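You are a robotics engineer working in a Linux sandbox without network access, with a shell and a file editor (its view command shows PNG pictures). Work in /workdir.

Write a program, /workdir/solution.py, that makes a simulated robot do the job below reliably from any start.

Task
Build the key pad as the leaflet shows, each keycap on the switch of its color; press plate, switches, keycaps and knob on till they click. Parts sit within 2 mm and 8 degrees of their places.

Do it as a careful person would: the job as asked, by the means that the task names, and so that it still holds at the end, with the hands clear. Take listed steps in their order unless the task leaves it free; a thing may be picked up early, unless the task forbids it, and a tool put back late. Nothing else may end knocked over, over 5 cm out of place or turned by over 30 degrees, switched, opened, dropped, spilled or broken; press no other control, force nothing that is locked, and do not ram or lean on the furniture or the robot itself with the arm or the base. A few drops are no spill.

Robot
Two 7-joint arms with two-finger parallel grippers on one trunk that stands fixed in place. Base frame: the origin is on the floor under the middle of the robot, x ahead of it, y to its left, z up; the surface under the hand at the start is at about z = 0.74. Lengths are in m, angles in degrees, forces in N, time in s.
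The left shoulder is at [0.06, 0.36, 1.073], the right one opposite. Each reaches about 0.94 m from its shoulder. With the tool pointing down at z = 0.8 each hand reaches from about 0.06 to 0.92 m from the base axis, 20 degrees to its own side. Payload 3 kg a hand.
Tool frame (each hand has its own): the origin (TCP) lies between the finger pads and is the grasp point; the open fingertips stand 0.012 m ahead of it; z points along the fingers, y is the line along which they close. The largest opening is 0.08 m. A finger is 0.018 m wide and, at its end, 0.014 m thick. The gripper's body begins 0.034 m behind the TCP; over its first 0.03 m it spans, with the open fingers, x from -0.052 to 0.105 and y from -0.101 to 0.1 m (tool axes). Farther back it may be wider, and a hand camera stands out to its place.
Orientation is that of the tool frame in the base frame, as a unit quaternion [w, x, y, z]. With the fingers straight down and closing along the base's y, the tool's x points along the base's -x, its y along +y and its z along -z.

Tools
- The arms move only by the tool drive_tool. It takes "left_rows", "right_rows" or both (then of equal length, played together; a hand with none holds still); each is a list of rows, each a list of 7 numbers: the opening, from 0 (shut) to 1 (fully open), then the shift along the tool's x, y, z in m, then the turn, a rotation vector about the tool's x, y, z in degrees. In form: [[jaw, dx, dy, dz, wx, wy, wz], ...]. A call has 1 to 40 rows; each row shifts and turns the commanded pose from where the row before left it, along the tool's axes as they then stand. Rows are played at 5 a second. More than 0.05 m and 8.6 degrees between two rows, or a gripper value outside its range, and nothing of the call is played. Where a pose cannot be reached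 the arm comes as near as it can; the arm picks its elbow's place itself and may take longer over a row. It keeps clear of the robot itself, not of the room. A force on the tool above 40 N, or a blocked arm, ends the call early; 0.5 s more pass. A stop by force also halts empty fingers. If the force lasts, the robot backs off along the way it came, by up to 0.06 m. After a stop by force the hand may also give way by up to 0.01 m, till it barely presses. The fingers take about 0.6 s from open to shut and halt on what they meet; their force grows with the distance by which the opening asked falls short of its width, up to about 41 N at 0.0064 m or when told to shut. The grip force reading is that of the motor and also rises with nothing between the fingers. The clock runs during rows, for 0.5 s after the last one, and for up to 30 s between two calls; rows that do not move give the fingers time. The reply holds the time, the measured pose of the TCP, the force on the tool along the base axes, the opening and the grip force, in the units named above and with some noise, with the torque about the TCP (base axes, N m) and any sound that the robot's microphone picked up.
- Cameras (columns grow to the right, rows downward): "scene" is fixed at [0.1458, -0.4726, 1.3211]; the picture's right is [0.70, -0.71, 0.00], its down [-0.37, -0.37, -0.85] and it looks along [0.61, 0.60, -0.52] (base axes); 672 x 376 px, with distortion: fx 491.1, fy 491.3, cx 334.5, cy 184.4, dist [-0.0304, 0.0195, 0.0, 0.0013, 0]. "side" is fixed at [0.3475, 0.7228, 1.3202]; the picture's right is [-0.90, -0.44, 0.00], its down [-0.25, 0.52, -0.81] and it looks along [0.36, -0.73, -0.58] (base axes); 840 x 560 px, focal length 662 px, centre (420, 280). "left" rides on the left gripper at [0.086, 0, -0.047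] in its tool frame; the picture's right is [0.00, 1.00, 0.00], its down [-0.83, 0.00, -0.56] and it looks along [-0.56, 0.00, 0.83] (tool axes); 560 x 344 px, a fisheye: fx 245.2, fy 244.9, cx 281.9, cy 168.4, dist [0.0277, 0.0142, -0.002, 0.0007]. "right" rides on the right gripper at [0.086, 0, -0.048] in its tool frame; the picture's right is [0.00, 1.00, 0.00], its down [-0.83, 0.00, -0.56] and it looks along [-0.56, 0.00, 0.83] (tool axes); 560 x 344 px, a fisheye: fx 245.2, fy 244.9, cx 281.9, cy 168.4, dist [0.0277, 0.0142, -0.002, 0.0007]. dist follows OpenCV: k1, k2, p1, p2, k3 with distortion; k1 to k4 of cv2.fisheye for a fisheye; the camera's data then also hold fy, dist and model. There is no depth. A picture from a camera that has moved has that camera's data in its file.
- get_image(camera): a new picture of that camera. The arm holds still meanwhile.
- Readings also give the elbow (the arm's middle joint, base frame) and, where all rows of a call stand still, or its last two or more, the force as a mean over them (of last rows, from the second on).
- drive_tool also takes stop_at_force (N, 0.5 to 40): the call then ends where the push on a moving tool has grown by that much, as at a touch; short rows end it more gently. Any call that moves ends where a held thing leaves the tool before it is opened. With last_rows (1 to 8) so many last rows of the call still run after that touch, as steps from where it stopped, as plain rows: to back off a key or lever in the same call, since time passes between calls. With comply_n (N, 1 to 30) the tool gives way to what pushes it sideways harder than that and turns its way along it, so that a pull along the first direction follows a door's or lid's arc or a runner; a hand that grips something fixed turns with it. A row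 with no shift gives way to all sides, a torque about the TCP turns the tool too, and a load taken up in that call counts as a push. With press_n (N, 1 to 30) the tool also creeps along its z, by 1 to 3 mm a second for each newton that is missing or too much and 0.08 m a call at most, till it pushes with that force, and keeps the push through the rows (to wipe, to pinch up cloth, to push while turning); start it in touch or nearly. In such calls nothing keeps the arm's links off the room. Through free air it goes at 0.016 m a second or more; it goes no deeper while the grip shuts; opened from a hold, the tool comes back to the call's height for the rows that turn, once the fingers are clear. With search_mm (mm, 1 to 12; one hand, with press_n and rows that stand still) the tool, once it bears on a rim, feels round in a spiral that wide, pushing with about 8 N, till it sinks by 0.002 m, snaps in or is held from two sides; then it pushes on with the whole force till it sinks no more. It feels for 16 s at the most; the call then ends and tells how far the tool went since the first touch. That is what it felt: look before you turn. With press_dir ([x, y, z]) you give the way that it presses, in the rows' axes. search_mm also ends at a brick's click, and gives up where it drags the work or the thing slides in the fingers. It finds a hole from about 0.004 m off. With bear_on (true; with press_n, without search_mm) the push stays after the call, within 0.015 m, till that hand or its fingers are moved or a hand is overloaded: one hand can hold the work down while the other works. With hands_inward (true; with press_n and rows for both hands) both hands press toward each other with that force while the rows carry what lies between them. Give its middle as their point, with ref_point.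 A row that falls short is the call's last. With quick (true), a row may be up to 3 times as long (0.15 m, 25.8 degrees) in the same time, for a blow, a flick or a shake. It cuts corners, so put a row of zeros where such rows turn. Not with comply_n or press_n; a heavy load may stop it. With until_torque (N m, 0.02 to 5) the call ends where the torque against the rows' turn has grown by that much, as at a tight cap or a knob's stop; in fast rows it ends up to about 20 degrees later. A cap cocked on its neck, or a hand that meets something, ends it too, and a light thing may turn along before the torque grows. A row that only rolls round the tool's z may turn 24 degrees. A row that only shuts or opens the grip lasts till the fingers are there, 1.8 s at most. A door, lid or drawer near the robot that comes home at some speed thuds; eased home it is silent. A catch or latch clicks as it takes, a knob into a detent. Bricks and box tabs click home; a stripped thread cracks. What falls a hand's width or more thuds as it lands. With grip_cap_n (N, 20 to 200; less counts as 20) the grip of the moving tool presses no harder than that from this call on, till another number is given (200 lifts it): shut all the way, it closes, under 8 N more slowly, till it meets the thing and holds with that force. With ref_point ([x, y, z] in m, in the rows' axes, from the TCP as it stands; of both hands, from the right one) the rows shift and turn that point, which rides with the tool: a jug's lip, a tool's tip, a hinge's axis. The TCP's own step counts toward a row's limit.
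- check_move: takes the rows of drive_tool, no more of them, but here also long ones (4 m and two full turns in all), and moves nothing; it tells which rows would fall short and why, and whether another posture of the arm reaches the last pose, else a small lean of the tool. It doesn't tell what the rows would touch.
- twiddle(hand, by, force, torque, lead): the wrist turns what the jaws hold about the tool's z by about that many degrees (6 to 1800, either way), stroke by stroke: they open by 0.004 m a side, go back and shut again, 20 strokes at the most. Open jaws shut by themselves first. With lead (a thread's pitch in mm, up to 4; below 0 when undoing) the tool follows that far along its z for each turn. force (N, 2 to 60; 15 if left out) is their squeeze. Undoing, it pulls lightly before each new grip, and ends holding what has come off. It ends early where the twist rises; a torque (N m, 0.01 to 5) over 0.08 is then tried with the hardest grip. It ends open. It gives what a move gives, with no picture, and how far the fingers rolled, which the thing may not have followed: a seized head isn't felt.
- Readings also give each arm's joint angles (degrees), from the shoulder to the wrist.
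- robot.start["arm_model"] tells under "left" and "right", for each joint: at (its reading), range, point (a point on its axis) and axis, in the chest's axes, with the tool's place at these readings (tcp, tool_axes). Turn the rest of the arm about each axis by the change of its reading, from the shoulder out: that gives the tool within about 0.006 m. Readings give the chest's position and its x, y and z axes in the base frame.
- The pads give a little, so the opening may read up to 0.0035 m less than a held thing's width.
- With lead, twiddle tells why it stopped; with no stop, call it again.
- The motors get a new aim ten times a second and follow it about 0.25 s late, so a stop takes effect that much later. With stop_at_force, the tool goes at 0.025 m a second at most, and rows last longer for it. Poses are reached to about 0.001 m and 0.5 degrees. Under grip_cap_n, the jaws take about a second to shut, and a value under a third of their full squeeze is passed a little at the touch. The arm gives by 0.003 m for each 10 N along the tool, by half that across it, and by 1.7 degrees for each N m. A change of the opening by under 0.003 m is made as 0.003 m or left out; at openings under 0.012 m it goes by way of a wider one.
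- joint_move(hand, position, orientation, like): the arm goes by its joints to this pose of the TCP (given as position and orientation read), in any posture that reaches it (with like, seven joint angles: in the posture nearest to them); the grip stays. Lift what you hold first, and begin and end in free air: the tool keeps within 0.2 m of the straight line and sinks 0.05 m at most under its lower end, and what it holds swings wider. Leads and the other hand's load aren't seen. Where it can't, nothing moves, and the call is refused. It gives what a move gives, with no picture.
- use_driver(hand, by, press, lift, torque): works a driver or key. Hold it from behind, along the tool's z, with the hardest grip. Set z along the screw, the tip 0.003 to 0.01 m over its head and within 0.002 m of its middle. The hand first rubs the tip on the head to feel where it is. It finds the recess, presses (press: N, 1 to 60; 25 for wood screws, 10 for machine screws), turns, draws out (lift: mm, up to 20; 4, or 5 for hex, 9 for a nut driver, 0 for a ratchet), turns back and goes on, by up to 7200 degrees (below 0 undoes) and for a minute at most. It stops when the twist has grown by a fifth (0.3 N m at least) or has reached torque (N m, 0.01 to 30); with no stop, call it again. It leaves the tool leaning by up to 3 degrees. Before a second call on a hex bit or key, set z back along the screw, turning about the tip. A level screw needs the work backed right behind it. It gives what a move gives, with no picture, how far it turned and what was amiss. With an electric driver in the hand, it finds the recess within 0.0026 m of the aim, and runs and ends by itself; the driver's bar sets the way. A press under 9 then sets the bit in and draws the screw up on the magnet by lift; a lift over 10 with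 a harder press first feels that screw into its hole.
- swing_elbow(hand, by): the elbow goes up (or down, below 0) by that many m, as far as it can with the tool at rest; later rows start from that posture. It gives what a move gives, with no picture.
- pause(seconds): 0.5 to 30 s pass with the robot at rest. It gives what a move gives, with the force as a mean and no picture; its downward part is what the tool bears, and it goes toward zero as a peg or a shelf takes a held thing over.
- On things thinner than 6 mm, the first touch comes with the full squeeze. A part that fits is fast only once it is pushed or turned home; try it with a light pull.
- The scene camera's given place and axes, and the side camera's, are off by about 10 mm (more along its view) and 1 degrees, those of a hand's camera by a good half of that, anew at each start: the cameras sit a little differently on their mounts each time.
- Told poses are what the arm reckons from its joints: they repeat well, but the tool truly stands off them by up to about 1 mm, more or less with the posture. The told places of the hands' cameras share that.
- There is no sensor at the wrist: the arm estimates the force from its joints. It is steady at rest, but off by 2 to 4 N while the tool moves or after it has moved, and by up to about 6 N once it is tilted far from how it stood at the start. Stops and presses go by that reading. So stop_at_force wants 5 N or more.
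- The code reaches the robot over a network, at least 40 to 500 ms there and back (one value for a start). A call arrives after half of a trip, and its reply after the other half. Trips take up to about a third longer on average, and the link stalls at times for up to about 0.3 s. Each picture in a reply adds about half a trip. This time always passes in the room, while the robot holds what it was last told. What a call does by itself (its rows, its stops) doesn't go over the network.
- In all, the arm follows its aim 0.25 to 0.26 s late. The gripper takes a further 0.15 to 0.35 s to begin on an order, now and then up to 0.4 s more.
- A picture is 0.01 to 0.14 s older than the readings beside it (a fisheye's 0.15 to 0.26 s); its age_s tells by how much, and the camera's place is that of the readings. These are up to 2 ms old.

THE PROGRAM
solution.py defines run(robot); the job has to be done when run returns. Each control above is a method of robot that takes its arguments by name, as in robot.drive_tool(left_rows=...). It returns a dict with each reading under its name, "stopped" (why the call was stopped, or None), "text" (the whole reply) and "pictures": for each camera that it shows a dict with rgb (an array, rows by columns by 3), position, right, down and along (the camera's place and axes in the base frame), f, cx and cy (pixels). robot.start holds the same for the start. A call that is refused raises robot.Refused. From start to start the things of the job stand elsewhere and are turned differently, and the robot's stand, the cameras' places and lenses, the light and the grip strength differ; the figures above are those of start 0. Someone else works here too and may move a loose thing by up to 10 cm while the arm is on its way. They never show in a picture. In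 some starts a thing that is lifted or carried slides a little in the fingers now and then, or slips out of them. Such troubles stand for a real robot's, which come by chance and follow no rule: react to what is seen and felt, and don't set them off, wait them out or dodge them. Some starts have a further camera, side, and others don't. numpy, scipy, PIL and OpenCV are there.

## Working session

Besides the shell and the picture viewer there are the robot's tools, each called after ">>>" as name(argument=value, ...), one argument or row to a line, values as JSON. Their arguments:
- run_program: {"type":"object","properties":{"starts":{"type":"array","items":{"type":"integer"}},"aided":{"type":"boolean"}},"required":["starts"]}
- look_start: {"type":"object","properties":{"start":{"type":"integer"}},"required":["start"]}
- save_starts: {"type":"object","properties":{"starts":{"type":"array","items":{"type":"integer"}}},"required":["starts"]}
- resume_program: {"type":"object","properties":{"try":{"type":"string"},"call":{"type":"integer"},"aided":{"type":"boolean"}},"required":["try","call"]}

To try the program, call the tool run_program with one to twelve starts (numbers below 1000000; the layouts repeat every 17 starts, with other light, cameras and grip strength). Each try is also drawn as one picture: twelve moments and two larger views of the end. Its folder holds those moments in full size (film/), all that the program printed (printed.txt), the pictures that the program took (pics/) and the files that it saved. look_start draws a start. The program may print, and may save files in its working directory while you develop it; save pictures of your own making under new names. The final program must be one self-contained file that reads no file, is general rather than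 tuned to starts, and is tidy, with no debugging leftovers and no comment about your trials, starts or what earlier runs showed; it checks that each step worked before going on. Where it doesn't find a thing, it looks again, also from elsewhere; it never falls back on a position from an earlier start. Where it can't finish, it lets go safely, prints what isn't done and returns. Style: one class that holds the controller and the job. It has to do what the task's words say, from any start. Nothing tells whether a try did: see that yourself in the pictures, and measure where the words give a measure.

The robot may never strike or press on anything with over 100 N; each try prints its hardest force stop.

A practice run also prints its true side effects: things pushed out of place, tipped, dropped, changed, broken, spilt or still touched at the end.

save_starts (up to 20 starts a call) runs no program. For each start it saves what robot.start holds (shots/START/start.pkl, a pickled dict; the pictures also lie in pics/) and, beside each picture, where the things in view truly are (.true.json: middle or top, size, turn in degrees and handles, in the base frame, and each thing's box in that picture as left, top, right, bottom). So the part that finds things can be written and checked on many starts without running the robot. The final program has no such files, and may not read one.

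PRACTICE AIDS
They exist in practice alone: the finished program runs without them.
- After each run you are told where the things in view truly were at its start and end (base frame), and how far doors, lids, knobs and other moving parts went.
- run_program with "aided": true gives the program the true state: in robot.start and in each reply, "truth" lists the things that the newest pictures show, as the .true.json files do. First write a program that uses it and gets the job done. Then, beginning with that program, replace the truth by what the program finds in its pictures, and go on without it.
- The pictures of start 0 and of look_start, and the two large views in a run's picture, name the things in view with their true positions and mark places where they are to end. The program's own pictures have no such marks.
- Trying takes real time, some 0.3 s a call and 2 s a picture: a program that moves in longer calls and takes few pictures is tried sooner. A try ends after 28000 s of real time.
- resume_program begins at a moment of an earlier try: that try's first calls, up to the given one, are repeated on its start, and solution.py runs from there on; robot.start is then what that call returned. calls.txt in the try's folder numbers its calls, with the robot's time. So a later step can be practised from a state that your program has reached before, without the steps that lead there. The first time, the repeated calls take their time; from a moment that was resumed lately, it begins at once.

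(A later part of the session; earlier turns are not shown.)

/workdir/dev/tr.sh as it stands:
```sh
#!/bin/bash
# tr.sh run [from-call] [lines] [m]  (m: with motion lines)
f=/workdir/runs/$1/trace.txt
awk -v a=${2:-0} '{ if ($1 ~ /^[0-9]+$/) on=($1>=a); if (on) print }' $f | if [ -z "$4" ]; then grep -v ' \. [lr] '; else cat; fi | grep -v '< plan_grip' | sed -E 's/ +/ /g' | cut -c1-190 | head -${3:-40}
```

>>> run_program(
  starts=[57,58,59,60,61,62,63,64,65,66,67,68],
)

```text
start 57: the program ran to its end; ended at 1834 s after 943 calls; force stops 0; side effects: none; picture: runs/088_start57/film.png
truly, at the start (base frame, m): pad base middle [0.71, -0.095, 0.754], turned -74.0 degrees; pad circuit board middle [0.661, -0.295, 0.768], turned 135.0 degrees; switch plate middle [0.757, -0.317, 0.757], turned 97.0 degrees; red switch middle [0.665, 0.157, 0.752], turned 84.0 degrees; yellow switch middle [0.802, 0.131, 0.752], turned 150.0 degrees; blue switch middle [0.826, 0.012, 0.749], turned -63.0 degrees; green switch middle [0.688, 0.024, 0.752], turned 85.0 degrees; orange switch middle [0.74, 0.056, 0.752], turned -145.0 degrees; purple switch middle [0.8, 0.17, 0.752], turned -104.0 degrees; red keycap middle [0.629, 0.146, 0.749], turned -79.0 degrees; yellow keycap middle [0.629, 0.023, 0.749], turned -56.0 degrees; blue keycap middle [0.624, 0.077, 0.749], turned 148.0 degrees; green keycap middle [0.759, 0.167, 0.749], turned -66.0 degrees; orange keycap middle [0.686, 0.125, 0.749], turned 90.0 degrees; purple keycap middle [0.749, 0.115, 0.749], turned -89.0 degrees; volume knob middle [0.71, 0.163, 0.752], turned 90.0 degrees
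truly, at the end (base frame, m): pad base middle [0.709, -0.095, 0.754], turned -75.0 degrees; pad circuit board middle [0.709, -0.094, 0.77], turned 106.0 degrees; switch plate middle [0.709, -0.095, 0.763], turned 105.0 degrees; red switch middle [0.705, -0.136, 0.768], turned 105.0 degrees; yellow switch middle [0.698, -0.111, 0.768], turned -165.0 degrees; blue switch middle [0.691, -0.086, 0.768], turned -165.0 degrees; green switch middle [0.734, -0.128, 0.768], turned 105.0 degrees; orange switch middle [0.727, -0.103, 0.768], turned -74.0 degrees; purple switch middle [0.72, -0.078, 0.768], turned -75.0 degrees; red keycap middle [0.705, -0.136, 0.776], turned -75.0 degrees; yellow keycap middle [0.698, -0.111, 0.776], turned -75.0 degrees; blue keycap middle [0.691, -0.086, 0.776], turned -165.0 degrees; green keycap middle [0.734, -0.128, 0.776], turned -165.0 degrees; orange keycap middle [0.727, -0.103, 0.776], turned 105.0 degrees; purple keycap middle [0.72, -0.078, 0.776], turned -165.0 degrees; volume knob middle [0.696, -0.05, 0.778], turned 81.0 degrees
The key pad is built.
calls 943 pictures 144 t 1834.3 todo []

start 58: the program ran to its end; ended at 1777 s after 898 calls; force stops 0; side effects: none; picture: runs/088_start58/film.png
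truly, at the start (base frame, m): pad base middle [0.696, -0.146, 0.754], turned -29.0 degrees; pad circuit board middle [0.647, -0.447, 0.764], turned -102.0 degrees; switch plate middle [0.755, -0.365, 0.757], turned 90.0 degrees; red switch middle [0.793, 0.121, 0.752], turned 40.0 degrees; yellow switch middle [0.597, 0.064, 0.748], turned -180.0 degrees; blue switch middle [0.68, 0.039, 0.752], turned 72.0 degrees; green switch middle [0.769, 0.027, 0.752], turned 81.0 degrees; orange switch middle [0.758, -0.027, 0.752], turned 149.0 degrees; purple switch middle [0.661, 0.074, 0.752], turned 9.0 degrees; red keycap middle [0.801, 0.071, 0.749], turned -103.0 degrees; yellow keycap middle [0.586, -0.054, 0.745], turned -156.0 degrees; blue keycap middle [0.719, 0.029, 0.749], turned -69.0 degrees; green keycap middle [0.732, 0.069, 0.749], turned 25.0 degrees; orange keycap middle [0.654, 0.114, 0.749], turned 109.0 degrees; purple keycap middle [0.683, -0.03, 0.749], turned -179.0 degrees; volume knob middle [0.748, 0.119, 0.752], turned -161.0 degrees
truly, at the end (base frame, m): pad base middle [0.698, -0.144, 0.754], turned -30.0 degrees; pad circuit board middle [0.699, -0.144, 0.77], turned -30.0 degrees; switch plate middle [0.698, -0.144, 0.763], turned -30.0 degrees; red switch middle [0.672, -0.112, 0.768], turned 61.0 degrees; yellow switch middle [0.694, -0.124, 0.768], turned -120.0 degrees; blue switch middle [0.717, -0.137, 0.768], turned 60.0 degrees; green switch middle [0.657, -0.138, 0.768], turned 150.0 degrees; orange switch middle [0.679, -0.15, 0.768], turned -120.0 degrees; purple switch middle [0.702, -0.163, 0.768], turned 60.0 degrees; red keycap middle [0.672, -0.112, 0.776], turned -29.0 degrees; yellow keycap middle [0.694, -0.124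, 0.776], turned -120.0 degrees; blue keycap middle [0.717, -0.137, 0.776], turned -29.0 degrees; green keycap middle [0.657, -0.138, 0.776], turned -30.0 degrees; orange keycap middle [0.679, -0.15, 0.776], turned 60.0 degrees; purple keycap middle [0.702, -0.163, 0.776], turned 150.0 degrees; volume knob middle [0.739, -0.166, 0.778], turned -107.0 degrees
The key pad is built.
calls 898 pictures 132 t 1776.7 todo []

start 59: the program ran to its end; ended at 1532 s after 694 calls; force stops 0; side effects: none; picture: runs/088_start59/film.png
truly, at the start (base frame, m): pad base middle [0.67, -0.168, 0.754], turned -34.0 degrees; pad circuit board middle [0.604, -0.359, 0.768], turned 94.0 degrees; switch plate middle [0.699, -0.352, 0.757], turned 94.0 degrees; red switch middle [0.726, 0.031, 0.752], turned -69.0 degrees; yellow switch middle [0.574, 0.025, 0.752], turned 60.0 degrees; blue switch middle [0.606, 0.12, 0.752], turned -3.0 degrees; green switch middle [0.735, -0.013, 0.752], turned 90.0 degrees; orange switch middle [0.704, 0.066, 0.752], turned -27.0 degrees; purple switch middle [0.706, 0.113, 0.752], turned 121.0 degrees; red keycap middle [0.743, 0.118, 0.749], turned 129.0 degrees; yellow keycap middle [0.675, -0.027, 0.749], turned -36.0 degrees; blue keycap middle [0.588, -0.013, 0.749], turned 90.0 degrees; green keycap middle [0.772, -0.055, 0.745], turned 94.0 degrees; orange keycap middle [0.683, 0.013, 0.749], turned 51.0 degrees; purple keycap middle [0.636, -0.013, 0.749], turned 90.0 degrees; volume knob middle [0.72, -0.071, 0.748], turned -58.0 degrees
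truly, at the end (base frame, m): pad base middle [0.672, -0.17, 0.754], turned -34.0 degrees; pad circuit board middle [0.673, -0.169, 0.77], turned -34.0 degrees; switch plate middle [0.672, -0.17, 0.763], turned -34.0 degrees; red switch middle [0.648, -0.135, 0.768], turned -34.0 degrees; yellow switch middle [0.67, -0.15, 0.768], turned 146.0 degrees; blue switch middle [0.691, -0.164, 0.768], turned 56.0 degrees; green switch middle [0.631, -0.16, 0.768], turned -124.0 degrees; orange switch middle [0.653, -0.175, 0.768], turned 56.0 degrees; purple switch middle [0.675, -0.189, 0.768], turned 146.0 degrees; red keycap middle [0.648, -0.135, 0.776], turned 146.0 degrees; yellow keycap middle [0.67, -0.15, 0.776], turned 56.0 degrees; blue keycap middle [0.691, -0.164, 0.776], turned 147.0 degrees; green keycap middle [0.631, -0.16, 0.776], turned 56.0 degrees; orange keycap middle [0.653, -0.175, 0.776], turned -34.0 degrees; purple keycap middle [0.675, -0.189, 0.776], turned 56.0 degrees; volume knob middle [0.711, -0.195, 0.778], turned -5.0 degrees
The key pad is built.
calls 694 pictures 108 t 1532.1 todo []

start 60: the program ran to its end; ended at 1610 s after 831 calls; force stops 0; side effects: none; picture: runs/088_start60/film.png
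truly, at the start (base frame, m): pad base middle [0.714, -0.223, 0.754], turned -90.0 degrees; pad circuit board middle [0.667, -0.479, 0.767], turned 55.0 degrees; switch plate middle [0.758, -0.416, 0.757], turned 89.0 degrees; red switch middle [0.737, -0.019, 0.752], turned 90.0 degrees; yellow switch middle [0.642, 0.055, 0.752], turned -91.0 degrees; blue switch middle [0.78, -0.017, 0.752], turned 8.0 degrees; green switch middle [0.73, 0.014, 0.752], turned 70.0 degrees; orange switch middle [0.826, 0.077, 0.749], turned 54.0 degrees; purple switch middle [0.746, 0.07, 0.752], turned 141.0 degrees; red keycap middle [0.686, -0.019, 0.749], turned 90.0 degrees; yellow keycap middle [0.768, 0.021, 0.749], turned 92.0 degrees; blue keycap middle [0.638, -0.063, 0.749], turned 90.0 degrees; green keycap middle [0.791, -0.078, 0.749], turned 23.0 degrees; orange keycap middle [0.686, 0.025, 0.749], turned 90.0 degrees; purple keycap middle [0.725, -0.08, 0.749], turned 62.0 degrees; volume knob middle [0.71, 0.063, 0.752], turned 90.0 degrees
truly, at the end (base frame, m): pad base middle [0.716, -0.222, 0.754], turned -90.0 degrees; pad circuit board middle [0.716, -0.222, 0.77], turned 90.0 degrees; switch plate middle [0.716, -0.222, 0.763], turned 90.0 degrees; red switch middle [0.701, -0.261, 0.768], turned 90.0 degrees; yellow switch middle [0.701, -0.235, 0.768], turned -90.0 degrees; blue switch middle [0.701, -0.209, 0.768], turned 0.0 degrees; green switch middle [0.731, -0.261, 0.768], turned 0.0 degrees; orange switch middle [0.731, -0.235, 0.768], turned 89.0 degrees; purple switch middle [0.731, -0.209, 0.768], turned 180.0 degrees; red keycap middle [0.701, -0.261, 0.776], turned 89.0 degrees; yellow keycap middle [0.701, -0.235, 0.776], turned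 90.0 degrees; blue keycap middle [0.701, -0.209, 0.776], turned 90.0 degrees; green keycap middle [0.731, -0.261, 0.776], turned -90.0 degrees; orange keycap middle [0.731, -0.235, 0.776], turned 90.0 degrees; purple keycap middle [0.731, -0.209, 0.776], turned 0.0 degrees; volume knob middle [0.716, -0.176, 0.778], turned 83.0 degrees
75 plate has slipped out of the fingers.
The key pad is built.
calls 831 pictures 133 t 1610.1 todo []

start 61: the program ran to its end; ended at 2105 s after 1002 calls; force stops 0; side effects: none; picture: runs/088_start61/film.png
truly, at the start (base frame, m): pad base middle [0.686, -0.084, 0.754], turned 152.0 degrees; pad circuit board middle [0.641, -0.27, 0.768], turned 109.0 degrees; switch plate middle [0.752, -0.312, 0.757], turned 86.0 degrees; red switch middle [0.737, 0.081, 0.752], turned 90.0 degrees; yellow switch middle [0.784, 0.027, 0.752], turned 25.0 degrees; blue switch middle [0.615, 0.134, 0.752], turned 179.0 degrees; green switch middle [0.8, 0.073, 0.752], turned 132.0 degrees; orange switch middle [0.79, 0.124, 0.752], turned 58.0 degrees; purple switch middle [0.647, 0.17, 0.752], turned 77.0 degrees; red keycap middle [0.704, 0.053, 0.749], turned -21.0 degrees; yellow keycap middle [0.69, 0.125, 0.749], turned 166.0 degrees; blue keycap middle [0.745, 0.118, 0.749], turned 64.0 degrees; green keycap middle [0.638, 0.081, 0.749], turned 90.0 degrees; orange keycap middle [0.822, -0.003, 0.745], turned 140.0 degrees; purple keycap middle [0.759, 0.163, 0.749], turned -105.0 degrees; volume knob middle [0.71, 0.163, 0.752], turned 90.0 degrees
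truly, at the end (base frame, m): pad base middle [0.688, -0.084, 0.754], turned 152.0 degrees; pad circuit board middle [0.689, -0.085, 0.77], turned -28.0 degrees; switch plate middle [0.688, -0.084, 0.763], turned -28.0 degrees; red switch middle [0.661, -0.053, 0.768], turned -28.0 degrees; yellow switch middle [0.684, -0.065, 0.768], turned 152.0 degrees; blue switch middle [0.707, -0.077, 0.768], turned 152.0 degrees; green switch middle [0.647, -0.079, 0.768], turned -118.0 degrees; orange switch middle [0.67, -0.091, 0.768], turned 152.0 degrees; purple switch middle [0.693, -0.104, 0.768], turned -118.0 degrees; red keycap middle [0.661, -0.053, 0.776], turned 62.0 degrees; yellow keycap middle [0.684, -0.065, 0.776], turned -118.0 degrees; blue keycap middle [0.707, -0.077, 0.776], turned 152.0 degrees; green keycap middle [0.647, -0.079, 0.776], turned 62.0 degrees; orange keycap middle [0.67, -0.091, 0.776], turned -29.0 degrees; purple keycap middle [0.693, -0.104, 0.776], turned -118.0 degrees; volume knob middle [0.729, -0.107, 0.778], turned 149.0 degrees
493 fingers have not taken hold of the purple switch.
The key pad is built.
calls 1002 pictures 152 t 2104.5 todo []

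start 62: the program ran to its end; ended at 2802 s after 1313 calls; force stops 0; side effects: none; picture: runs/088_start62/film.png
truly, at the start (base frame, m): pad base middle [0.704, -0.112, 0.754], turned -64.0 degrees; pad circuit board middle [0.664, -0.3, 0.768], turned 90.0 degrees; switch plate middle [0.759, -0.299, 0.757], turned 90.0 degrees; red switch middle [0.738, 0.051, 0.752], turned 136.0 degrees; yellow switch middle [0.739, 0.163, 0.752], turned 70.0 degrees; blue switch middle [0.726, 0.086, 0.752], turned 1.0 degrees; green switch middle [0.826, 0.023, 0.749], turned -120.0 degrees; orange switch middle [0.792, 0.172, 0.752], turned -22.0 degrees; purple switch middle [0.786, 0.04, 0.752], turned -2.0 degrees; red keycap middle [0.638, 0.023, 0.749], turned -96.0 degrees; yellow keycap middle [0.638, 0.125, 0.749], turned 90.0 degrees; blue keycap middle [0.593, 0.164, 0.745], turned 4.0 degrees; green keycap middle [0.728, 0.019, 0.749], turned -4.0 degrees; orange keycap middle [0.701, 0.122, 0.749], turned -41.0 degrees; purple keycap middle [0.686, 0.037, 0.749], turned 90.0 degrees; volume knob middle [0.777, 0.076, 0.752], turned -90.0 degrees
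truly, at the end (base frame, m): pad base middle [0.748, -0.1, 0.754], turned -61.0 degrees; pad circuit board middle [0.748, -0.1, 0.77], turned -61.0 degrees; switch plate middle [0.748, -0.1, 0.763], turned -61.0 degrees; red switch middle [0.742, -0.059, 0.768], turned -61.0 degrees; yellow switch middle [0.754, -0.082, 0.768], turned 29.0 degrees; blue switch middle [0.767, -0.104, 0.768], turned 119.0 degrees; green switch middle [0.716, -0.074, 0.768], turned -61.0 degrees; orange switch middle [0.728, -0.096, 0.768], turned -61.0 degrees; purple switch middle [0.741, -0.119, 0.768], turned 29.0 degrees; red keycap middle [0.742, -0.059, 0.776], turned 29.0 degrees; yellow keycap middle [0.754, -0.082, 0.776], turned -151.0 degrees; blue keycap middle [0.767, -0.104, 0.776], turned 119.0 degrees; green keycap middle [0.716, -0.074, 0.776], turned -61.0 degrees; orange keycap middle [0.728, -0.096, 0.776], turned -61.0 degrees; purple keycap middle [0.741, -0.119, 0.776], turned 30.0 degrees; volume knob middle [0.77, -0.14, 0.778], turned -64.0 degrees
22 views of the plate don't agree.
160 plate doesn't go in.
388 225 base is not where it was.
320 board has jammed off its place.
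1141 fingers have not taken hold of the orange keycap.
The key pad is built.
calls 1313 pictures 219 t 2802.1 todo []

start 63: the program ran to its end; ended at 3281 s after 1338 calls; force stops 0; side effects: none; picture: runs/088_start63/film.png
truly, at the start (base frame, m): pad base middle [0.705, -0.133, 0.754], turned 12.0 degrees; pad circuit board middle [0.643, -0.295, 0.768], turned -56.0 degrees; switch plate middle [0.755, -0.307, 0.757], turned 90.0 degrees; red switch middle [0.682, 0.094, 0.752], turned 31.0 degrees; yellow switch middle [0.785, 0.125, 0.752], turned 90.0 degrees; blue switch middle [0.747, 0.132, 0.752], turned 34.0 degrees; green switch middle [0.784, 0.168, 0.752], turned -34.0 degrees; orange switch middle [0.737, 0.037, 0.752], turned 90.0 degrees; purple switch middle [0.776, 0.091, 0.752], turned -163.0 degrees; red keycap middle [0.699, 0.035, 0.749], turned -163.0 degrees; yellow keycap middle [0.629, 0.122, 0.749], turned -156.0 degrees; blue keycap middle [0.734, 0.083, 0.749], turned -30.0 degrees; green keycap middle [0.622, 0.07, 0.749], turned 145.0 degrees; orange keycap middle [0.795, 0.023, 0.749], turned -140.0 degrees; purple keycap middle [0.652, 0.165, 0.749], turned -164.0 degrees; volume knob middle [0.71, 0.163, 0.752], turned 90.0 degrees
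truly, at the end (base frame, m): pad base middle [0.713, -0.133, 0.754], turned 11.0 degrees; pad circuit board middle [0.713, -0.133, 0.77], turned -169.0 degrees; switch plate middle [0.713, -0.133, 0.763], turned -169.0 degrees; red switch middle [0.754, -0.14, 0.768], turned -79.0 degrees; yellow switch middle [0.728, -0.145, 0.768], turned 11.0 degrees; blue switch middle [0.703, -0.15, 0.768], turned 11.0 degrees; green switch middle [0.748, -0.111, 0.768], turned -79.0 degrees; orange switch middle [0.723, -0.116, 0.768], turned 101.0 degrees; purple switch middle [0.697, -0.121, 0.768], turned 101.0 degrees; red keycap middle [0.754, -0.14, 0.776], turned 101.0 degrees; yellow keycap middle [0.728, -0.145, 0.776], turned 101.0 degrees; blue keycap middle [0.703, -0.15, 0.776], turned -79.0 degrees; green keycap middle [0.748, -0.111, 0.776], turned -79.0 degrees; orange keycap middle [0.723, -0.116, 0.776], turned -79.0 degrees; purple keycap middle [0.697, -0.121, 0.776], turned -169.0 degrees; volume knob middle [0.668, -0.142, 0.778], turned 44.0 degrees
44 board has slipped out of the fingers.
70 board has slipped out of the fingers.
263 yellow switch has slipped out of the fingers.
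833 fingers have not taken hold of the orange keycap.
1098 fingers have not taken hold of the orange keycap.
The key pad is built.
calls 1338 pictures 237 t 3280.8 todo []

start 64: the program ran to its end; ended at 1744 s after 789 calls; force stops 0; side effects: none; picture: runs/088_start64/film.png
truly, at the start (base frame, m): pad base middle [0.698, -0.241, 0.754], turned 159.0 degrees; pad circuit board middle [0.651, -0.433, 0.766], turned 173.0 degrees; switch plate middle [0.759, -0.415, 0.757], turned 91.0 degrees; red switch middle [0.789, -0.028, 0.752], turned 178.0 degrees; yellow switch middle [0.785, 0.025, 0.752], turned 90.0 degrees; blue switch middle [0.598, -0.101, 0.748], turned -38.0 degrees; green switch middle [0.696, -0.013, 0.752], turned -177.0 degrees; orange switch middle [0.755, -0.068, 0.752], turned -66.0 degrees; purple switch middle [0.748, 0.069, 0.752], turned 2.0 degrees; red keycap middle [0.638, -0.026, 0.749], turned 72.0 degrees; yellow keycap middle [0.625, 0.057, 0.749], turned -94.0 degrees; blue keycap middle [0.638, -0.063, 0.749], turned 90.0 degrees; green keycap middle [0.79, 0.061, 0.749], turned -155.0 degrees; orange keycap middle [0.797, -0.072, 0.749], turned -21.0 degrees; purple keycap middle [0.686, -0.063, 0.749], turned 90.0 degrees; volume knob middle [0.749, -0.021, 0.752], turned -176.0 degrees
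truly, at the end (base frame, m): pad base middle [0.696, -0.238, 0.754], turned 158.0 degrees; pad circuit board middle [0.695, -0.238, 0.77], turned -22.0 degrees; switch plate middle [0.696, -0.238, 0.763], turned -22.0 degrees; red switch middle [0.665, -0.209, 0.768], turned 68.0 degrees; yellow switch middle [0.689, -0.219, 0.768], turned -23.0 degrees; blue switch middle [0.714, -0.229, 0.768], turned -112.0 degrees; green switch middle [0.654, -0.237, 0.768], turned 67.0 degrees; orange switch middle [0.678, -0.247, 0.768], turned 158.0 degrees; purple switch middle [0.702, -0.256, 0.768], turned -112.0 degrees; red keycap middle [0.665, -0.209, 0.776], turned -22.0 degrees; yellow keycap middle [0.689, -0.219, 0.776], turned -112.0 degrees; blue keycap middle [0.714, -0.229, 0.776], turned -23.0 degrees; green keycap middle [0.654, -0.237, 0.776], turned -112.0 degrees; orange keycap middle [0.678, -0.247, 0.776], turned -23.0 degrees; purple keycap middle [0.702, -0.256, 0.776], turned 67.0 degrees; volume knob middle [0.738, -0.255, 0.778], turned 101.0 degrees
The key pad is built.
calls 789 pictures 122 t 1743.5 todo []

start 65: the program ran to its end; ended at 1471 s after 739 calls; force stops 0; side effects: none; picture: runs/088_start65/film.png
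truly, at the start (base frame, m): pad base middle [0.613, -0.122, 0.754], turned -83.0 degrees; pad circuit board middle [0.61, -0.29, 0.767], turned -60.0 degrees; switch plate middle [0.705, -0.315, 0.757], turned 90.0 degrees; red switch middle [0.594, 0.165, 0.752], turned -25.0 degrees; yellow switch middle [0.592, 0.122, 0.752], turned 56.0 degrees; blue switch middle [0.687, 0.125, 0.752], turned 90.0 degrees; green switch middle [0.612, 0.031, 0.752], turned -24.0 degrees; orange switch middle [0.775, 0.051, 0.748], turned 76.0 degrees; purple switch middle [0.776, 0.118, 0.749], turned -122.0 degrees; red keycap middle [0.776, 0.083, 0.745], turned -4.0 degrees; yellow keycap middle [0.719, 0.168, 0.749], turned 50.0 degrees; blue keycap middle [0.703, 0.034, 0.749], turned 30.0 degrees; green keycap middle [0.602, 0.07, 0.749], turned -31.0 degrees; orange keycap middle [0.646, 0.159, 0.749], turned -154.0 degrees; purple keycap middle [0.663, 0.078, 0.749], turned -13.0 degrees; volume knob middle [0.726, 0.116, 0.752], turned -136.0 degrees
truly, at the end (base frame, m): pad base middle [0.615, -0.123, 0.754], turned -83.0 degrees; pad circuit board middle [0.615, -0.123, 0.77], turned 97.0 degrees; switch plate middle [0.615, -0.123, 0.763], turned 97.0 degrees; red switch middle [0.604, -0.164, 0.768], turned 7.0 degrees; yellow switch middle [0.601, -0.138, 0.768], turned 97.0 degrees; blue switch middle [0.598, -0.112, 0.768], turned -173.0 degrees; green switch middle [0.634, -0.16, 0.768], turned 7.0 degrees; orange switch middle [0.631, -0.134, 0.768], turned 97.0 degrees; purple switch middle [0.628, -0.108, 0.768], turned -83.0 degrees; red keycap middle [0.604, -0.164, 0.776], turned 7.0 degrees; yellow keycap middle [0.601, -0.138, 0.776], turned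 -173.0 degrees; blue keycap middle [0.598, -0.112, 0.776], turned 7.0 degrees; green keycap middle [0.634, -0.16, 0.776], turned -173.0 degrees; orange keycap middle [0.631, -0.134, 0.776], turned -174.0 degrees; purple keycap middle [0.628, -0.108, 0.776], turned -83.0 degrees; volume knob middle [0.609, -0.078, 0.778], turned -133.0 degrees
The key pad is built.
calls 739 pictures 118 t 1470.7 todo []

start 66: the program ran to its end; ended at 1987 s after 1019 calls; force stops 0; side effects: none; picture: runs/088_start66/film.png
truly, at the start (base frame, m): pad base middle [0.701, 0.12, 0.754], turned -111.0 degrees; pad circuit board middle [0.74, 0.315, 0.768], turned -90.0 degrees; switch plate middle [0.645, 0.315, 0.757], turned -90.0 degrees; red switch middle [0.738, -0.12, 0.752], turned -62.0 degrees; yellow switch middle [0.784, -0.13, 0.752], turned -5.0 degrees; blue switch middle [0.806, -0.01, 0.749], turned 34.0 degrees; green switch middle [0.599, -0.131, 0.752], turned 138.0 degrees; orange switch middle [0.699, -0.076, 0.752], turned -179.0 degrees; purple switch middle [0.701, 0.006, 0.749], turned -133.0 degrees; red keycap middle [0.771, -0.153, 0.749], turned -178.0 degrees; yellow keycap middle [0.773, -0.085, 0.749], turned -22.0 degrees; blue keycap middle [0.697, -0.127, 0.749], turned 86.0 degrees; green keycap middle [0.762, -0.022, 0.749], turned 0.0 degrees; orange keycap middle [0.745, -0.158, 0.749], turned 74.0 degrees; purple keycap middle [0.657, -0.117, 0.749], turned 108.0 degrees; volume knob middle [0.568, -0.076, 0.748], turned -26.0 degrees
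truly, at the end (base frame, m): pad base middle [0.703, 0.118, 0.754], turned -111.0 degrees; pad circuit board middle [0.703, 0.117, 0.77], turned -111.0 degrees; switch plate middle [0.703, 0.118, 0.763], turned -111.0 degrees; red switch middle [0.731, 0.149, 0.768], turned -111.0 degrees; yellow switch middle [0.721, 0.124, 0.768], turned -21.0 degrees; blue switch middle [0.712, 0.1, 0.768], turned -21.0 degrees; green switch middle [0.703, 0.16, 0.768], turned 159.0 degrees; orange switch middle [0.693, 0.135, 0.768], turned 159.0 degrees; purple switch middle [0.684, 0.111, 0.768], turned -111.0 degrees; red keycap middle [0.731, 0.149, 0.776], turned 159.0 degrees; yellow keycap middle [0.721, 0.124, 0.776], turned -21.0 degrees; blue keycap middle [0.712, 0.1, 0.776], turned 69.0 degrees; green keycap middle [0.703, 0.16, 0.776], turned 68.0 degrees; orange keycap middle [0.693, 0.135, 0.776], turned 69.0 degrees; purple keycap middle [0.684, 0.111, 0.776], turned 159.0 degrees; volume knob middle [0.686, 0.074, 0.778], turned -124.0 degrees
330 fingers have not taken hold of the blue switch.
515 purple switch has slipped out of the fingers.
The key pad is built.
calls 1019 pictures 157 t 1986.8 todo []

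start 67: the program ran to its end; ended at 1713 s after 791 calls; force stops 0; side effects: none; picture: runs/088_start67/film.png
truly, at the start (base frame, m): pad base middle [0.669, -0.141, 0.754], turned -172.0 degrees; pad circuit board middle [0.591, -0.442, 0.765], turned 26.0 degrees; switch plate middle [0.703, -0.369, 0.757], turned 87.0 degrees; red switch middle [0.657, 0.069, 0.752], turned -11.0 degrees; yellow switch middle [0.545, 0.089, 0.749], turned -105.0 degrees; blue switch middle [0.739, 0.032, 0.752], turned 36.0 degrees; green switch middle [0.622, 0.117, 0.752], turned -77.0 degrees; orange switch middle [0.701, -0.025, 0.752], turned -42.0 degrees; purple switch middle [0.718, 0.145, 0.749], turned 106.0 degrees; red keycap middle [0.603, 0.065, 0.749], turned -5.0 degrees; yellow keycap middle [0.741, 0.077, 0.749], turned 21.0 degrees; blue keycap middle [0.631, 0.025, 0.749], turned -61.0 degrees; green keycap middle [0.64, -0.028, 0.749], turned -38.0 degrees; orange keycap middle [0.658, 0.119, 0.749], turned 72.0 degrees; purple keycap middle [0.545, 0.011, 0.745], turned -1.0 degrees; volume knob middle [0.695, 0.078, 0.752], turned -107.0 degrees
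truly, at the end (base frame, m): pad base middle [0.677, -0.138, 0.754], turned -172.0 degrees; pad circuit board middle [0.677, -0.138, 0.77], turned -172.0 degrees; switch plate middle [0.677, -0.138, 0.763], turned -172.0 degrees; red switch middle [0.717, -0.148, 0.768], turned -172.0 degrees; yellow switch middle [0.692, -0.151, 0.768], turned -172.0 degrees; blue switch middle [0.666, -0.155, 0.768], turned 8.0 degrees; green switch middle [0.713, -0.118, 0.768], turned -82.0 degrees; orange switch middle [0.687, -0.122, 0.768], turned -82.0 degrees; purple switch middle [0.661, -0.126, 0.768], turned 8.0 degrees; red keycap middle [0.717, -0.148, 0.776], turned -82.0 degrees; yellow keycap middle [0.692, -0.151, 0.776], turned -82.0 degrees; blue keycap middle [0.666, -0.155, 0.776], turned -172.0 degrees; green keycap middle [0.713, -0.118, 0.776], turned 8.0 degrees; orange keycap middle [0.687, -0.122, 0.776], turned 8.0 degrees; purple keycap middle [0.661, -0.126, 0.776], turned 98.0 degrees; volume knob middle [0.631, -0.145, 0.778], turned -168.0 degrees
The key pad is built.
calls 791 pictures 123 t 1712.4 todo []

start 68: the program ran to its end; ended at 1760 s after 816 calls; force stops 0; side effects: none; picture: runs/088_start68/film.png
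truly, at the start (base frame, m): pad base middle [0.651, 0.103, 0.754], turned -152.0 degrees; pad circuit board middle [0.734, 0.304, 0.768], turned -105.0 degrees; switch plate middle [0.643, 0.329, 0.757], turned -105.0 degrees; red switch middle [0.648, -0.072, 0.752], turned 47.0 degrees; yellow switch middle [0.737, -0.028, 0.752], turned -27.0 degrees; blue switch middle [0.882, -0.189, 0.748], turned 142.0 degrees; green switch middle [0.65, -0.033, 0.752], turned -176.0 degrees; orange switch middle [0.684, -0.037, 0.752], turned -94.0 degrees; purple switch middle [0.574, -0.118, 0.748], turned -18.0 degrees; red keycap middle [0.76, -0.09, 0.749], turned 170.0 degrees; yellow keycap middle [0.762, -0.125, 0.749], turned -90.0 degrees; blue keycap middle [0.736, -0.167, 0.749], turned 76.0 degrees; green keycap middle [0.662, -0.123, 0.749], turned -113.0 degrees; orange keycap middle [0.647, -0.166, 0.749], turned 104.0 degrees; purple keycap middle [0.722, -0.124, 0.749], turned -35.0 degrees; volume knob middle [0.616, -0.126, 0.752], turned -19.0 degrees
truly, at the end (base frame, m): pad base middle [0.654, 0.105, 0.754], turned -151.0 degrees; pad circuit board middle [0.654, 0.105, 0.77], turned -152.0 degrees; switch plate middle [0.654, 0.105, 0.763], turned -151.0 degrees; red switch middle [0.695, 0.11, 0.768], turned -61.0 degrees; yellow switch middle [0.672, 0.098, 0.768], turned -61.0 degrees; blue switch middle [0.649, 0.085, 0.768], turned 119.0 degrees; green switch middle [0.681, 0.136, 0.768], turned 119.0 degrees; orange switch middle [0.658, 0.124, 0.768], turned -151.0 degrees; purple switch middle [0.635, 0.112, 0.768], turned -61.0 degrees; red keycap middle [0.695, 0.11, 0.776], turned 119.0 degrees; yellow keycap middle [0.672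, 0.098, 0.776], turned -151.0 degrees; blue keycap middle [0.649, 0.085, 0.776], turned 28.0 degrees; green keycap middle [0.681, 0.136, 0.776], turned -61.0 degrees; orange keycap middle [0.658, 0.124, 0.776], turned -152.0 degrees; purple keycap middle [0.635, 0.112, 0.776], turned -61.0 degrees; volume knob middle [0.613, 0.083, 0.778], turned -123.0 degrees
The key pad is built.
calls 816 pictures 138 t 1759.5 todo []
```

```bash
cd /workdir; rm -rf v/src_088; cp -r src v/src_088; dev/tr.sh 088_start62 0 900 | awk '$1<480' | grep -E "calibrate|match|! |check_hold|> (take|insert|set_down|hunt|make_room|force_back|finish|move_base|drag)|is_seated" | cut -c1-150 | awk '{k=$4$5$6$7$8; if (k!=last) print; last=k}' | head -90
```

```text
 1 0 10 > calibrate [plate]
 3 1 14 < match plate <plate [ 757.42 -305.85 757.77] y89.8 t0.1 s1.00> (0.3s)
 22 8 42 ! calibrate RuntimeError("the views of the plate don't agree")
 22 8 42 > calibrate [plate]
 25 9 51 < match plate <plate [ 757.34 -305.7 757.72] y89.8 t0.1 s1.00> (0.3s)
 43 16 79 < calibrate <plate [ 758.17 -298.79 757.65] y90.0 t0.1 s1.00> mount [6.18 1.46 0.91] [ 0.16 0.31 -0.14] (1.1s)
 47 17 88 < match base <base [ 753.81 -113.94 738.84] y118.1 t0.3 s1.00> (0.1s)
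 55 20 102 > take [board]
 58 21 109 < match board <board [ 663.21 -299.28 756.89] y90.1 t0.4 s1.00> (0.6s)
 60 22 112 < is_seated board False (0.0s)
 68 23 127 > insert []
 72 24 136 < match base <base [ 754.77 -113.99 738.34] y-62.0 t0.2 s0.87> (0.1s)
 74 25 140 < check_hold None <board [1.81 0.16 8.38] y179.9 t179.9 s0.00> (0.1s)
 79 25 152 > take [board]
 83 26 162 < match board <board [ 754.5 -114.55 758.9 ] y-61.8 t0.3 s1.00> (0.6s)
 85 27 165 < is_seated board True (0.0s)
 85 27 165 > finish [board]
 85 27 165 > take [plate]
 87 28 168 < match plate <plate [ 757.94 -298.71 757.79] y90.0 t0.3 s1.00> (0.3s)
 89 29 171 < is_seated plate False (0.0s)
 97 30 185 > insert []
 100 31 193 < match base <base [ 754.44 -114.31 738.16] y-61.8 t0.3 s0.84> (0.1s)
 102 32 197 < check_hold None <plate [1.87 0. 6.39] y-180.0 t179.8 s0.00> (0.1s)
 113 32 218 > take [plate]
 116 33 226 < match plate <plate [ 754.46 -114.12 766.2 ] y-61.6 t1.4 s1.00> (0.4s)
 118 34 229 < is_seated plate False (0.0s)
 127 35 244 > insert []
 131 36 252 < match base <base [ 754.31 -119.02 736.53] y-62.7 t1.2 s0.74> (0.1s)
 134 37 258 < check_hold None <plate [0.51 0.08 5.4 ] y0.1 t179.7 s0.00> (0.1s)
 137 38 264 < match base <base [ 753.83 -119.09 736.07] y-62.8 t1.4 s0.71> (0.1s)
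 140 39 270 < check_hold None <plate [0.63 0.24 5.47] y0.2 t179.8 s0.00> (0.1s)
 142 40 274 < match base <base [ 755.56 -118.59 737.78] y-61.4 t0.1 s0.81> (0.1s)
 144 41 277 < check_hold None <plate [0.37 0.16 5.91] y0.1 t179.8 s0.00> (0.1s)
 159 41 313 ! insert RuntimeError("the plate doesn't go in")
 160 41 315 > insert []
 162 42 318 < match base <base [ 756.46 -116.17 736.43] y-61.1 t0.7 s0.79> (0.1s)
 164 43 321 < check_hold None <plate [0.43 0.04 5.29] y0.1 t179.6 s0.00> (0.1s)
 176 43 353 ! insert RuntimeError("the plate doesn't go in")
 177 43 355 > insert []
 180 44 361 < match base <base [ 757.26 -119.58 737.68] y-62.8 t0.4 s0.83> (0.1s)
 183 45 367 < check_hold None <plate [0.32 0.09 4.64] y0.1 t179.4 s0.00> (0.1s)
 196 45 401 ! insert RuntimeError("the plate doesn't go in")
 197 45 403 > set_down []
 206 46 423 < match base <base [ 758.02 -117.82 736.22] y-61.3 t2.7 s0.59> (0.1s)
 208 47 426 < match base None (0.1s)
 211 48 431 < match base <base [ 757.67 -117.09 735.44] y-60.9 t5.3 s0.67> (0.1s)
 213 49 434 < match base None (0.1s)
 216 50 440 < match base <base [ 756.03 -116.01 739.66] y-61.8 t5.5 s0.61> (0.2s)
 219 51 446 < match base None (0.1s)
 225 53 453 ! check_board RuntimeError('the base is not where it was')
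 227 54 458 < match base <base [ 758.18 -118.11 736.14] y-61.5 t2.5 s0.61> (0.1s)
 229 55 461 < match base None (0.1s)
 231 56 464 < match base <base [ 757.6 -116.93 735.95] y-60.8 t5.4 s0.66> (0.1s)
 233 57 467 < match base None (0.1s)
 236 58 473 < match base <base [ 756.12 -116.13 739.72] y-61.9 t5.1 s0.61> (0.2s)
 239 59 479 < match base None (0.1s)
 245 61 486 ! check_board RuntimeError('the base is not where it was')
 247 62 491 < match base <base [ 758.51 -118.09 736.17] y-61.4 t2.5 s0.59> (0.1s)
 249 63 493 < match base None (0.1s)
 251 64 497 < match base <base [ 757.11 -117.17 737.03] y-60.6 t5.9 s0.64> (0.1s)
 253 65 500 < match base None (0.1s)
 256 66 506 < match base <base [ 755.91 -116.03 739.6 ] y-61.8 t5.2 s0.62> (0.2s)
 259 67 512 < match base None (0.1s)
 265 69 519 ! check_board RuntimeError('the base is not where it was')
 267 70 524 < match base <base [ 758.08 -118.22 736.24] y-61.4 t2.5 s0.61> (0.1s)
 269 71 526 < match base None (0.1s)
 272 72 531 < match base <base [ 757.64 -117.11 735.41] y-61.0 t5.1 s0.68> (0.1s)
 274 73 534 < match base None (0.1s)
 277 74 540 < match base <base [ 756.06 -115.88 739.77] y-61.9 t4.8 s0.60> (0.2s)
 280 75 546 < match base None (0.1s)
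 286 77 553 ! check_board RuntimeError('the base is not where it was')
 288 78 558 < match base <base [ 758.13 -118.12 736.38] y-61.4 t2.6 s0.59> (0.1s)
 290 79 560 < match base None (0.1s)
 292 80 563 < match base <base [ 757.6 -117.03 735.56] y-60.9 t5.3 s0.67> (0.1s)
 294 81 566 > force_back [<tool [ 778.93 -160.33 784.2 ] y117.5 t180.0 s0.00>, [-500.46 864.11 53.43], 0.006]
 320 81 644 ! check_board RuntimeError('the board has jammed off its place')
 323 82 649 < match base <base [ 755.56 -112.74 736.6 ] y-61.0 t2.7 s0.61> (0.1s)
 325 83 652 > force_back [<tool [ 776.79 -154.81 784.36] y117.8 t180.0 s0.00>, [-486.74 872.82 35.71], 0.006]
 353 83 736 ! check_board RuntimeError('the board has jammed off its place')
 356 84 742 < match base <base [ 753. -108.36 737.25] y-61.0 t2.2 s0.74> (0.1s)
 358 85 744 > force_back [<tool [ 774.94 -149.55 784.11] y118.1 t180.0 s0.00>, [-484.97 874.2 24.2 ], 0.006]
 383 85 832 ! check_board RuntimeError('the board has jammed off its place')
 386 86 837 < match base <base [ 749.83 -102.42 738.97] y-61.2 t0.4 s0.82> (0.1s)
 388 87 840 > take [board]
 391 88 846 < match board <board [ 750.25 -102.56 759. ] y-61.2 t0.2 s1.00> (0.7s)
 400 90 863 > insert []
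 402 91 866 < match base <base [ 750.25 -101.99 738.39] y-61.3 t0.2 s0.77> (0.1s)
 404 92 869 < check_hold None <board [0.28 0.07 7.91] y0.2 t179.7 s0.00> (0.1s)
 409 92 881 > take [board]
 411 93 883 < match board <board [ 750.26 -102.13 758.71] y-61.3 t0.1 s1.00> (0.6s)
```

```bash
cd /workdir; dev/tr.sh 088_start63 0 5000 | grep -E "! (take|insert|hunt)|> (take|insert|set_down|hunt|make_room|shove|drag|finish)" | awk '{printf "%s:%s%s%s%s ", $1,$4,$5,substr($6,2,3),substr($7,1,1)} END {print ""}' | fold -w 200; for r in runs/088*; do echo -n "$(basename $r) pops $(grep -c 'heard: pop' $r/trace.txt) snaps $(grep -o 'snap' $r/trace.txt | wc -l); "; done
```

```text
31:>takeboa 43:>insert] 44:!insertuntb 44:>takeboa 62:>insert] 70:!insertuntb 70:>takeboa 74:>finishboa 74:>takepla 86:>insert] 97:>takepla 103:>finishpla 125:>huntreds 137:>takereds 155:>insert] 186:
>takeyels 191:>huntyels 225:>takeyels 240:>set_down] 244:>takeyels 262:>insert] 263:!insertunty 263:>takeyels 267:>huntyels 279:>takeyels 295:>insert] 308:>takeblus 313:>huntblus 325:>takeblus 341:>in
sert] 362:>takegres 376:>set_down] 380:>takegres 396:>insert] 410:>takeoras 425:>insert] 447:>takepurs 466:>set_down] 470:>takepurs 490:>insert] 507:>takeredk 523:>insert] 540:>takeyelk 546:>shoveyelk
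 553:>takeyelk 573:>set_down] 577:>takeyelk 595:>insert] 608:>takebluk 624:>set_down] 628:>takebluk 641:>insert] 657:>takegrek 661:>shovegrek 670:>takegrek 687:>set_down] 691:>takegrek 709:>insert] 72
8:>takepurk 732:>shovepurk 741:>takepurk 759:>set_down] 763:>takepurk 777:>insert] 790:>takeorak 798:>takeorak 804:>make_roomorak 804:>shoveorak 814:>takeorak 832:!takeuntf 833:>takeorak 839:>shoveora
k 847:>takeorak 866:>set_down] 870:>takeorak 886:>insert] 904:>takeorak 908:>make_roomorak 908:>shoveorak 908:>dragorak 914:>takeorak 923:>takeorak 928:>make_roomorak 928:>shoveorak 928:>dragorak 934:
>takeorak 944:>takeorak 949:>make_roomorak 949:>shoveorak 949:>dragorak 955:>takeorak 964:>takeorak 969:>make_roomorak 969:>shoveorak 969:>dragorak 975:>takeorak 984:>takeorak 989:>make_roomorak 989:>
shoveorak 989:>dragorak 995:>takeorak 1004:>takeorak 1009:>make_roomorak 1009:>shoveorak 1009:>dragorak 1015:>takeorak 1020:>huntorak 1042:>takeorak 1046:>make_roomorak 1046:>shoveorak 1046:>dragorak 
1052:>takeorak 1060:>shoveorak 1068:>takeorak 1074:>shoveorak 1085:>takeorak 1097:!takeuntf 1098:>takeorak 1110:!takeuntf 1111:>takeorak 1115:>make_roomorak 1115:>shoveorak 1126:>takeorak 1133:>shoveo
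rak 1143:>takeorak 1156:>set_down] 1162:>takeorak 1179:>set_down] 1184:>takeorak 1204:>insert] 1222:>takeorak 1226:>finishorak 1238:>takekno 1244:>shovekno 1255:>takekno 1263:>shovekno 1273:>takekno 1
292:>set_down] 1296:>takekno 1310:>insert] 
088_start57 pops 0 snaps 14; 088_start58 pops 0 snaps 14; 088_start59 pops 0 snaps 14; 088_start60 pops 0 snaps 14; 088_start61 pops 0 snaps 14; 088_start62 pops 0 snaps 14; 088_start63 pops 0 snaps 14; 088_start64 pops 0 snaps 14; 088_start65 pops 0 snaps 14; 088_start66 pops 0 snaps 14; 088_start67 pops 0 snaps 14; 088_start68 pops 0 snaps 14; 
```

```bash
cd /workdir; cat mk.sh; diff -r src v/src_088 && echo same; ./mk.sh; wc -l solution.py; python3 -m py_compile solution.py && echo compiled; awk 'length>120' solution.py | wc -l; grep -n "open(\|imwrite\|pickle\|truth" solution.py | head; tail -20 solution.py
```

```text
#!/bin/bash
# mk.sh [dev files]: builds solution.py from src (+ dev files)
cd /workdir; if [ $# -gt 0 ]; then cat src/[a-y]_*.py dev/logged.py "$@" > solution.py; else cat src/[a-z]_*.py > solution.py; fi; python3 -m py_compile solution.py && wc -l solution.py
grep -oE "^(def|class) \w+" solution.py | sort | uniq -d | sed 's/^/DUPLICATE: /'
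same
2013 solution.py
2013 solution.py
compiled
0
                if self.spare_clicks() < 0:
                    self.attempt(self.review, part)
        return amiss + ["pressing home a part that has come loose"]

    def leave(self):
        """Sets down what is still held, clears the hand away and says how the job stands."""
        for step in (self.set_down, self.set_down, self.let_go):
            if self.arm.held:
                self.attempt(step)
        if not self.attempt(self.park):
            self.attempt(self.park)
        print(f"Not done: {', '.join(self.todo)}." if self.todo else "The key pad is built.")


def run(robot):
    builder = KeyPadBuilder(robot)
    try:
        builder.build()
    finally:
        builder.leave()
```

```bash
cd /workdir; nproc; ls -d */ | head -30; D=$(ls -d tries runs 2>/dev/null | head -1); for d in $(ls -d $D/08[5-8]* | tail -30); do f=$(find $d -type f -printf '%TT %Td\n' | sort -k2,2 -k1,1 | sed -n '1p;$p' | cut -c1-8 | tr '\n' ' '); echo "$d $f $(wc -l < $d/calls.txt 2>/dev/null)"; done
```

```text
2
__pycache__/
dev/
pics/
runs/
shots/
src/
start0/
v/
runs/086_start20 00:00:00 01:30:04  475
runs/087_start47 00:00:00 02:41:25  866
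runs/087_start48 00:00:00 02:44:05  877
runs/087_start49 00:00:00 02:41:35  945
runs/087_start50 00:00:00 02:38:53  742
runs/087_start51 00:00:00 02:45:09  853
runs/087_start52 00:00:00 02:42:50  909
runs/087_start53 00:00:00 02:51:19  1072
runs/087_start54 00:00:00 02:35:18  613
runs/087_start55 00:00:00 02:33:28  641
runs/087_start56 00:00:00 02:42:29  910
runs/088_start57 00:00:00 03:48:55  943
runs/088_start58 00:00:00 03:47:53  898
runs/088_start59 00:00:00 03:43:05  694
runs/088_start60 00:00:00 03:46:55  831
runs/088_start61 00:00:00 03:54:06  1002
runs/088_start62 00:00:00 04:07:07  1313
runs/088_start63 00:00:00 04:12:34  1338
runs/088_start64 00:00:00 03:46:52  789
runs/088_start65 00:00:00 03:40:41  739
runs/088_start66 00:00:00 03:51:17  1019
runs/088_start67 00:00:00 03:47:51  791
runs/088_start68 00:00:00 03:48:13  816
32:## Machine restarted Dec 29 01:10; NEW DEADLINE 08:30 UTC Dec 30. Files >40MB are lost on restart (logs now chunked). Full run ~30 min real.
```

```bash
cd /workdir; for d in runs/08[2356]* runs/088_start65 runs/088_start57; do f=$(find $d -type f -newermt 2000-01-01 -printf '%T@ %TT\n' | sort -n | sed -n '1p;$p' | awk '{print substr($2,1,8)}' | tr '\n' ' '); echo "$d $f calls=$(wc -l < $d/calls.txt) pics=$(ls $d/pics | wc -l) birth=$(stat -c %w $d | cut -c12-19)"; done; ls -ld --time-style=full-iso v/src_08*
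```

```text
runs/082_start20 22:10:54 22:23:25  calls=482 pics=38 birth=22:10:54
runs/083_start20 22:51:04 23:03:39  calls=481 pics=26 birth=22:51:04
runs/086_start20 00:58:27 01:30:04  calls=475 pics=26 birth=00:58:27
runs/088_start65 03:07:45 03:40:41  calls=739 pics=244 birth=03:07:45
runs/088_start57 03:08:07 03:48:55  calls=943 pics=296 birth=03:08:07
drwxr-xr-x 2 agent agent 4096 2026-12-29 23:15:07.941599948 +0000 v/src_084
drwxr-xr-x 2 agent agent 4096 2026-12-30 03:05:26.473680746 +0000 v/src_087
drwxr-xr-x 2 agent agent 4096 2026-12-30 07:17:45.951500396 +0000 v/src_088
```

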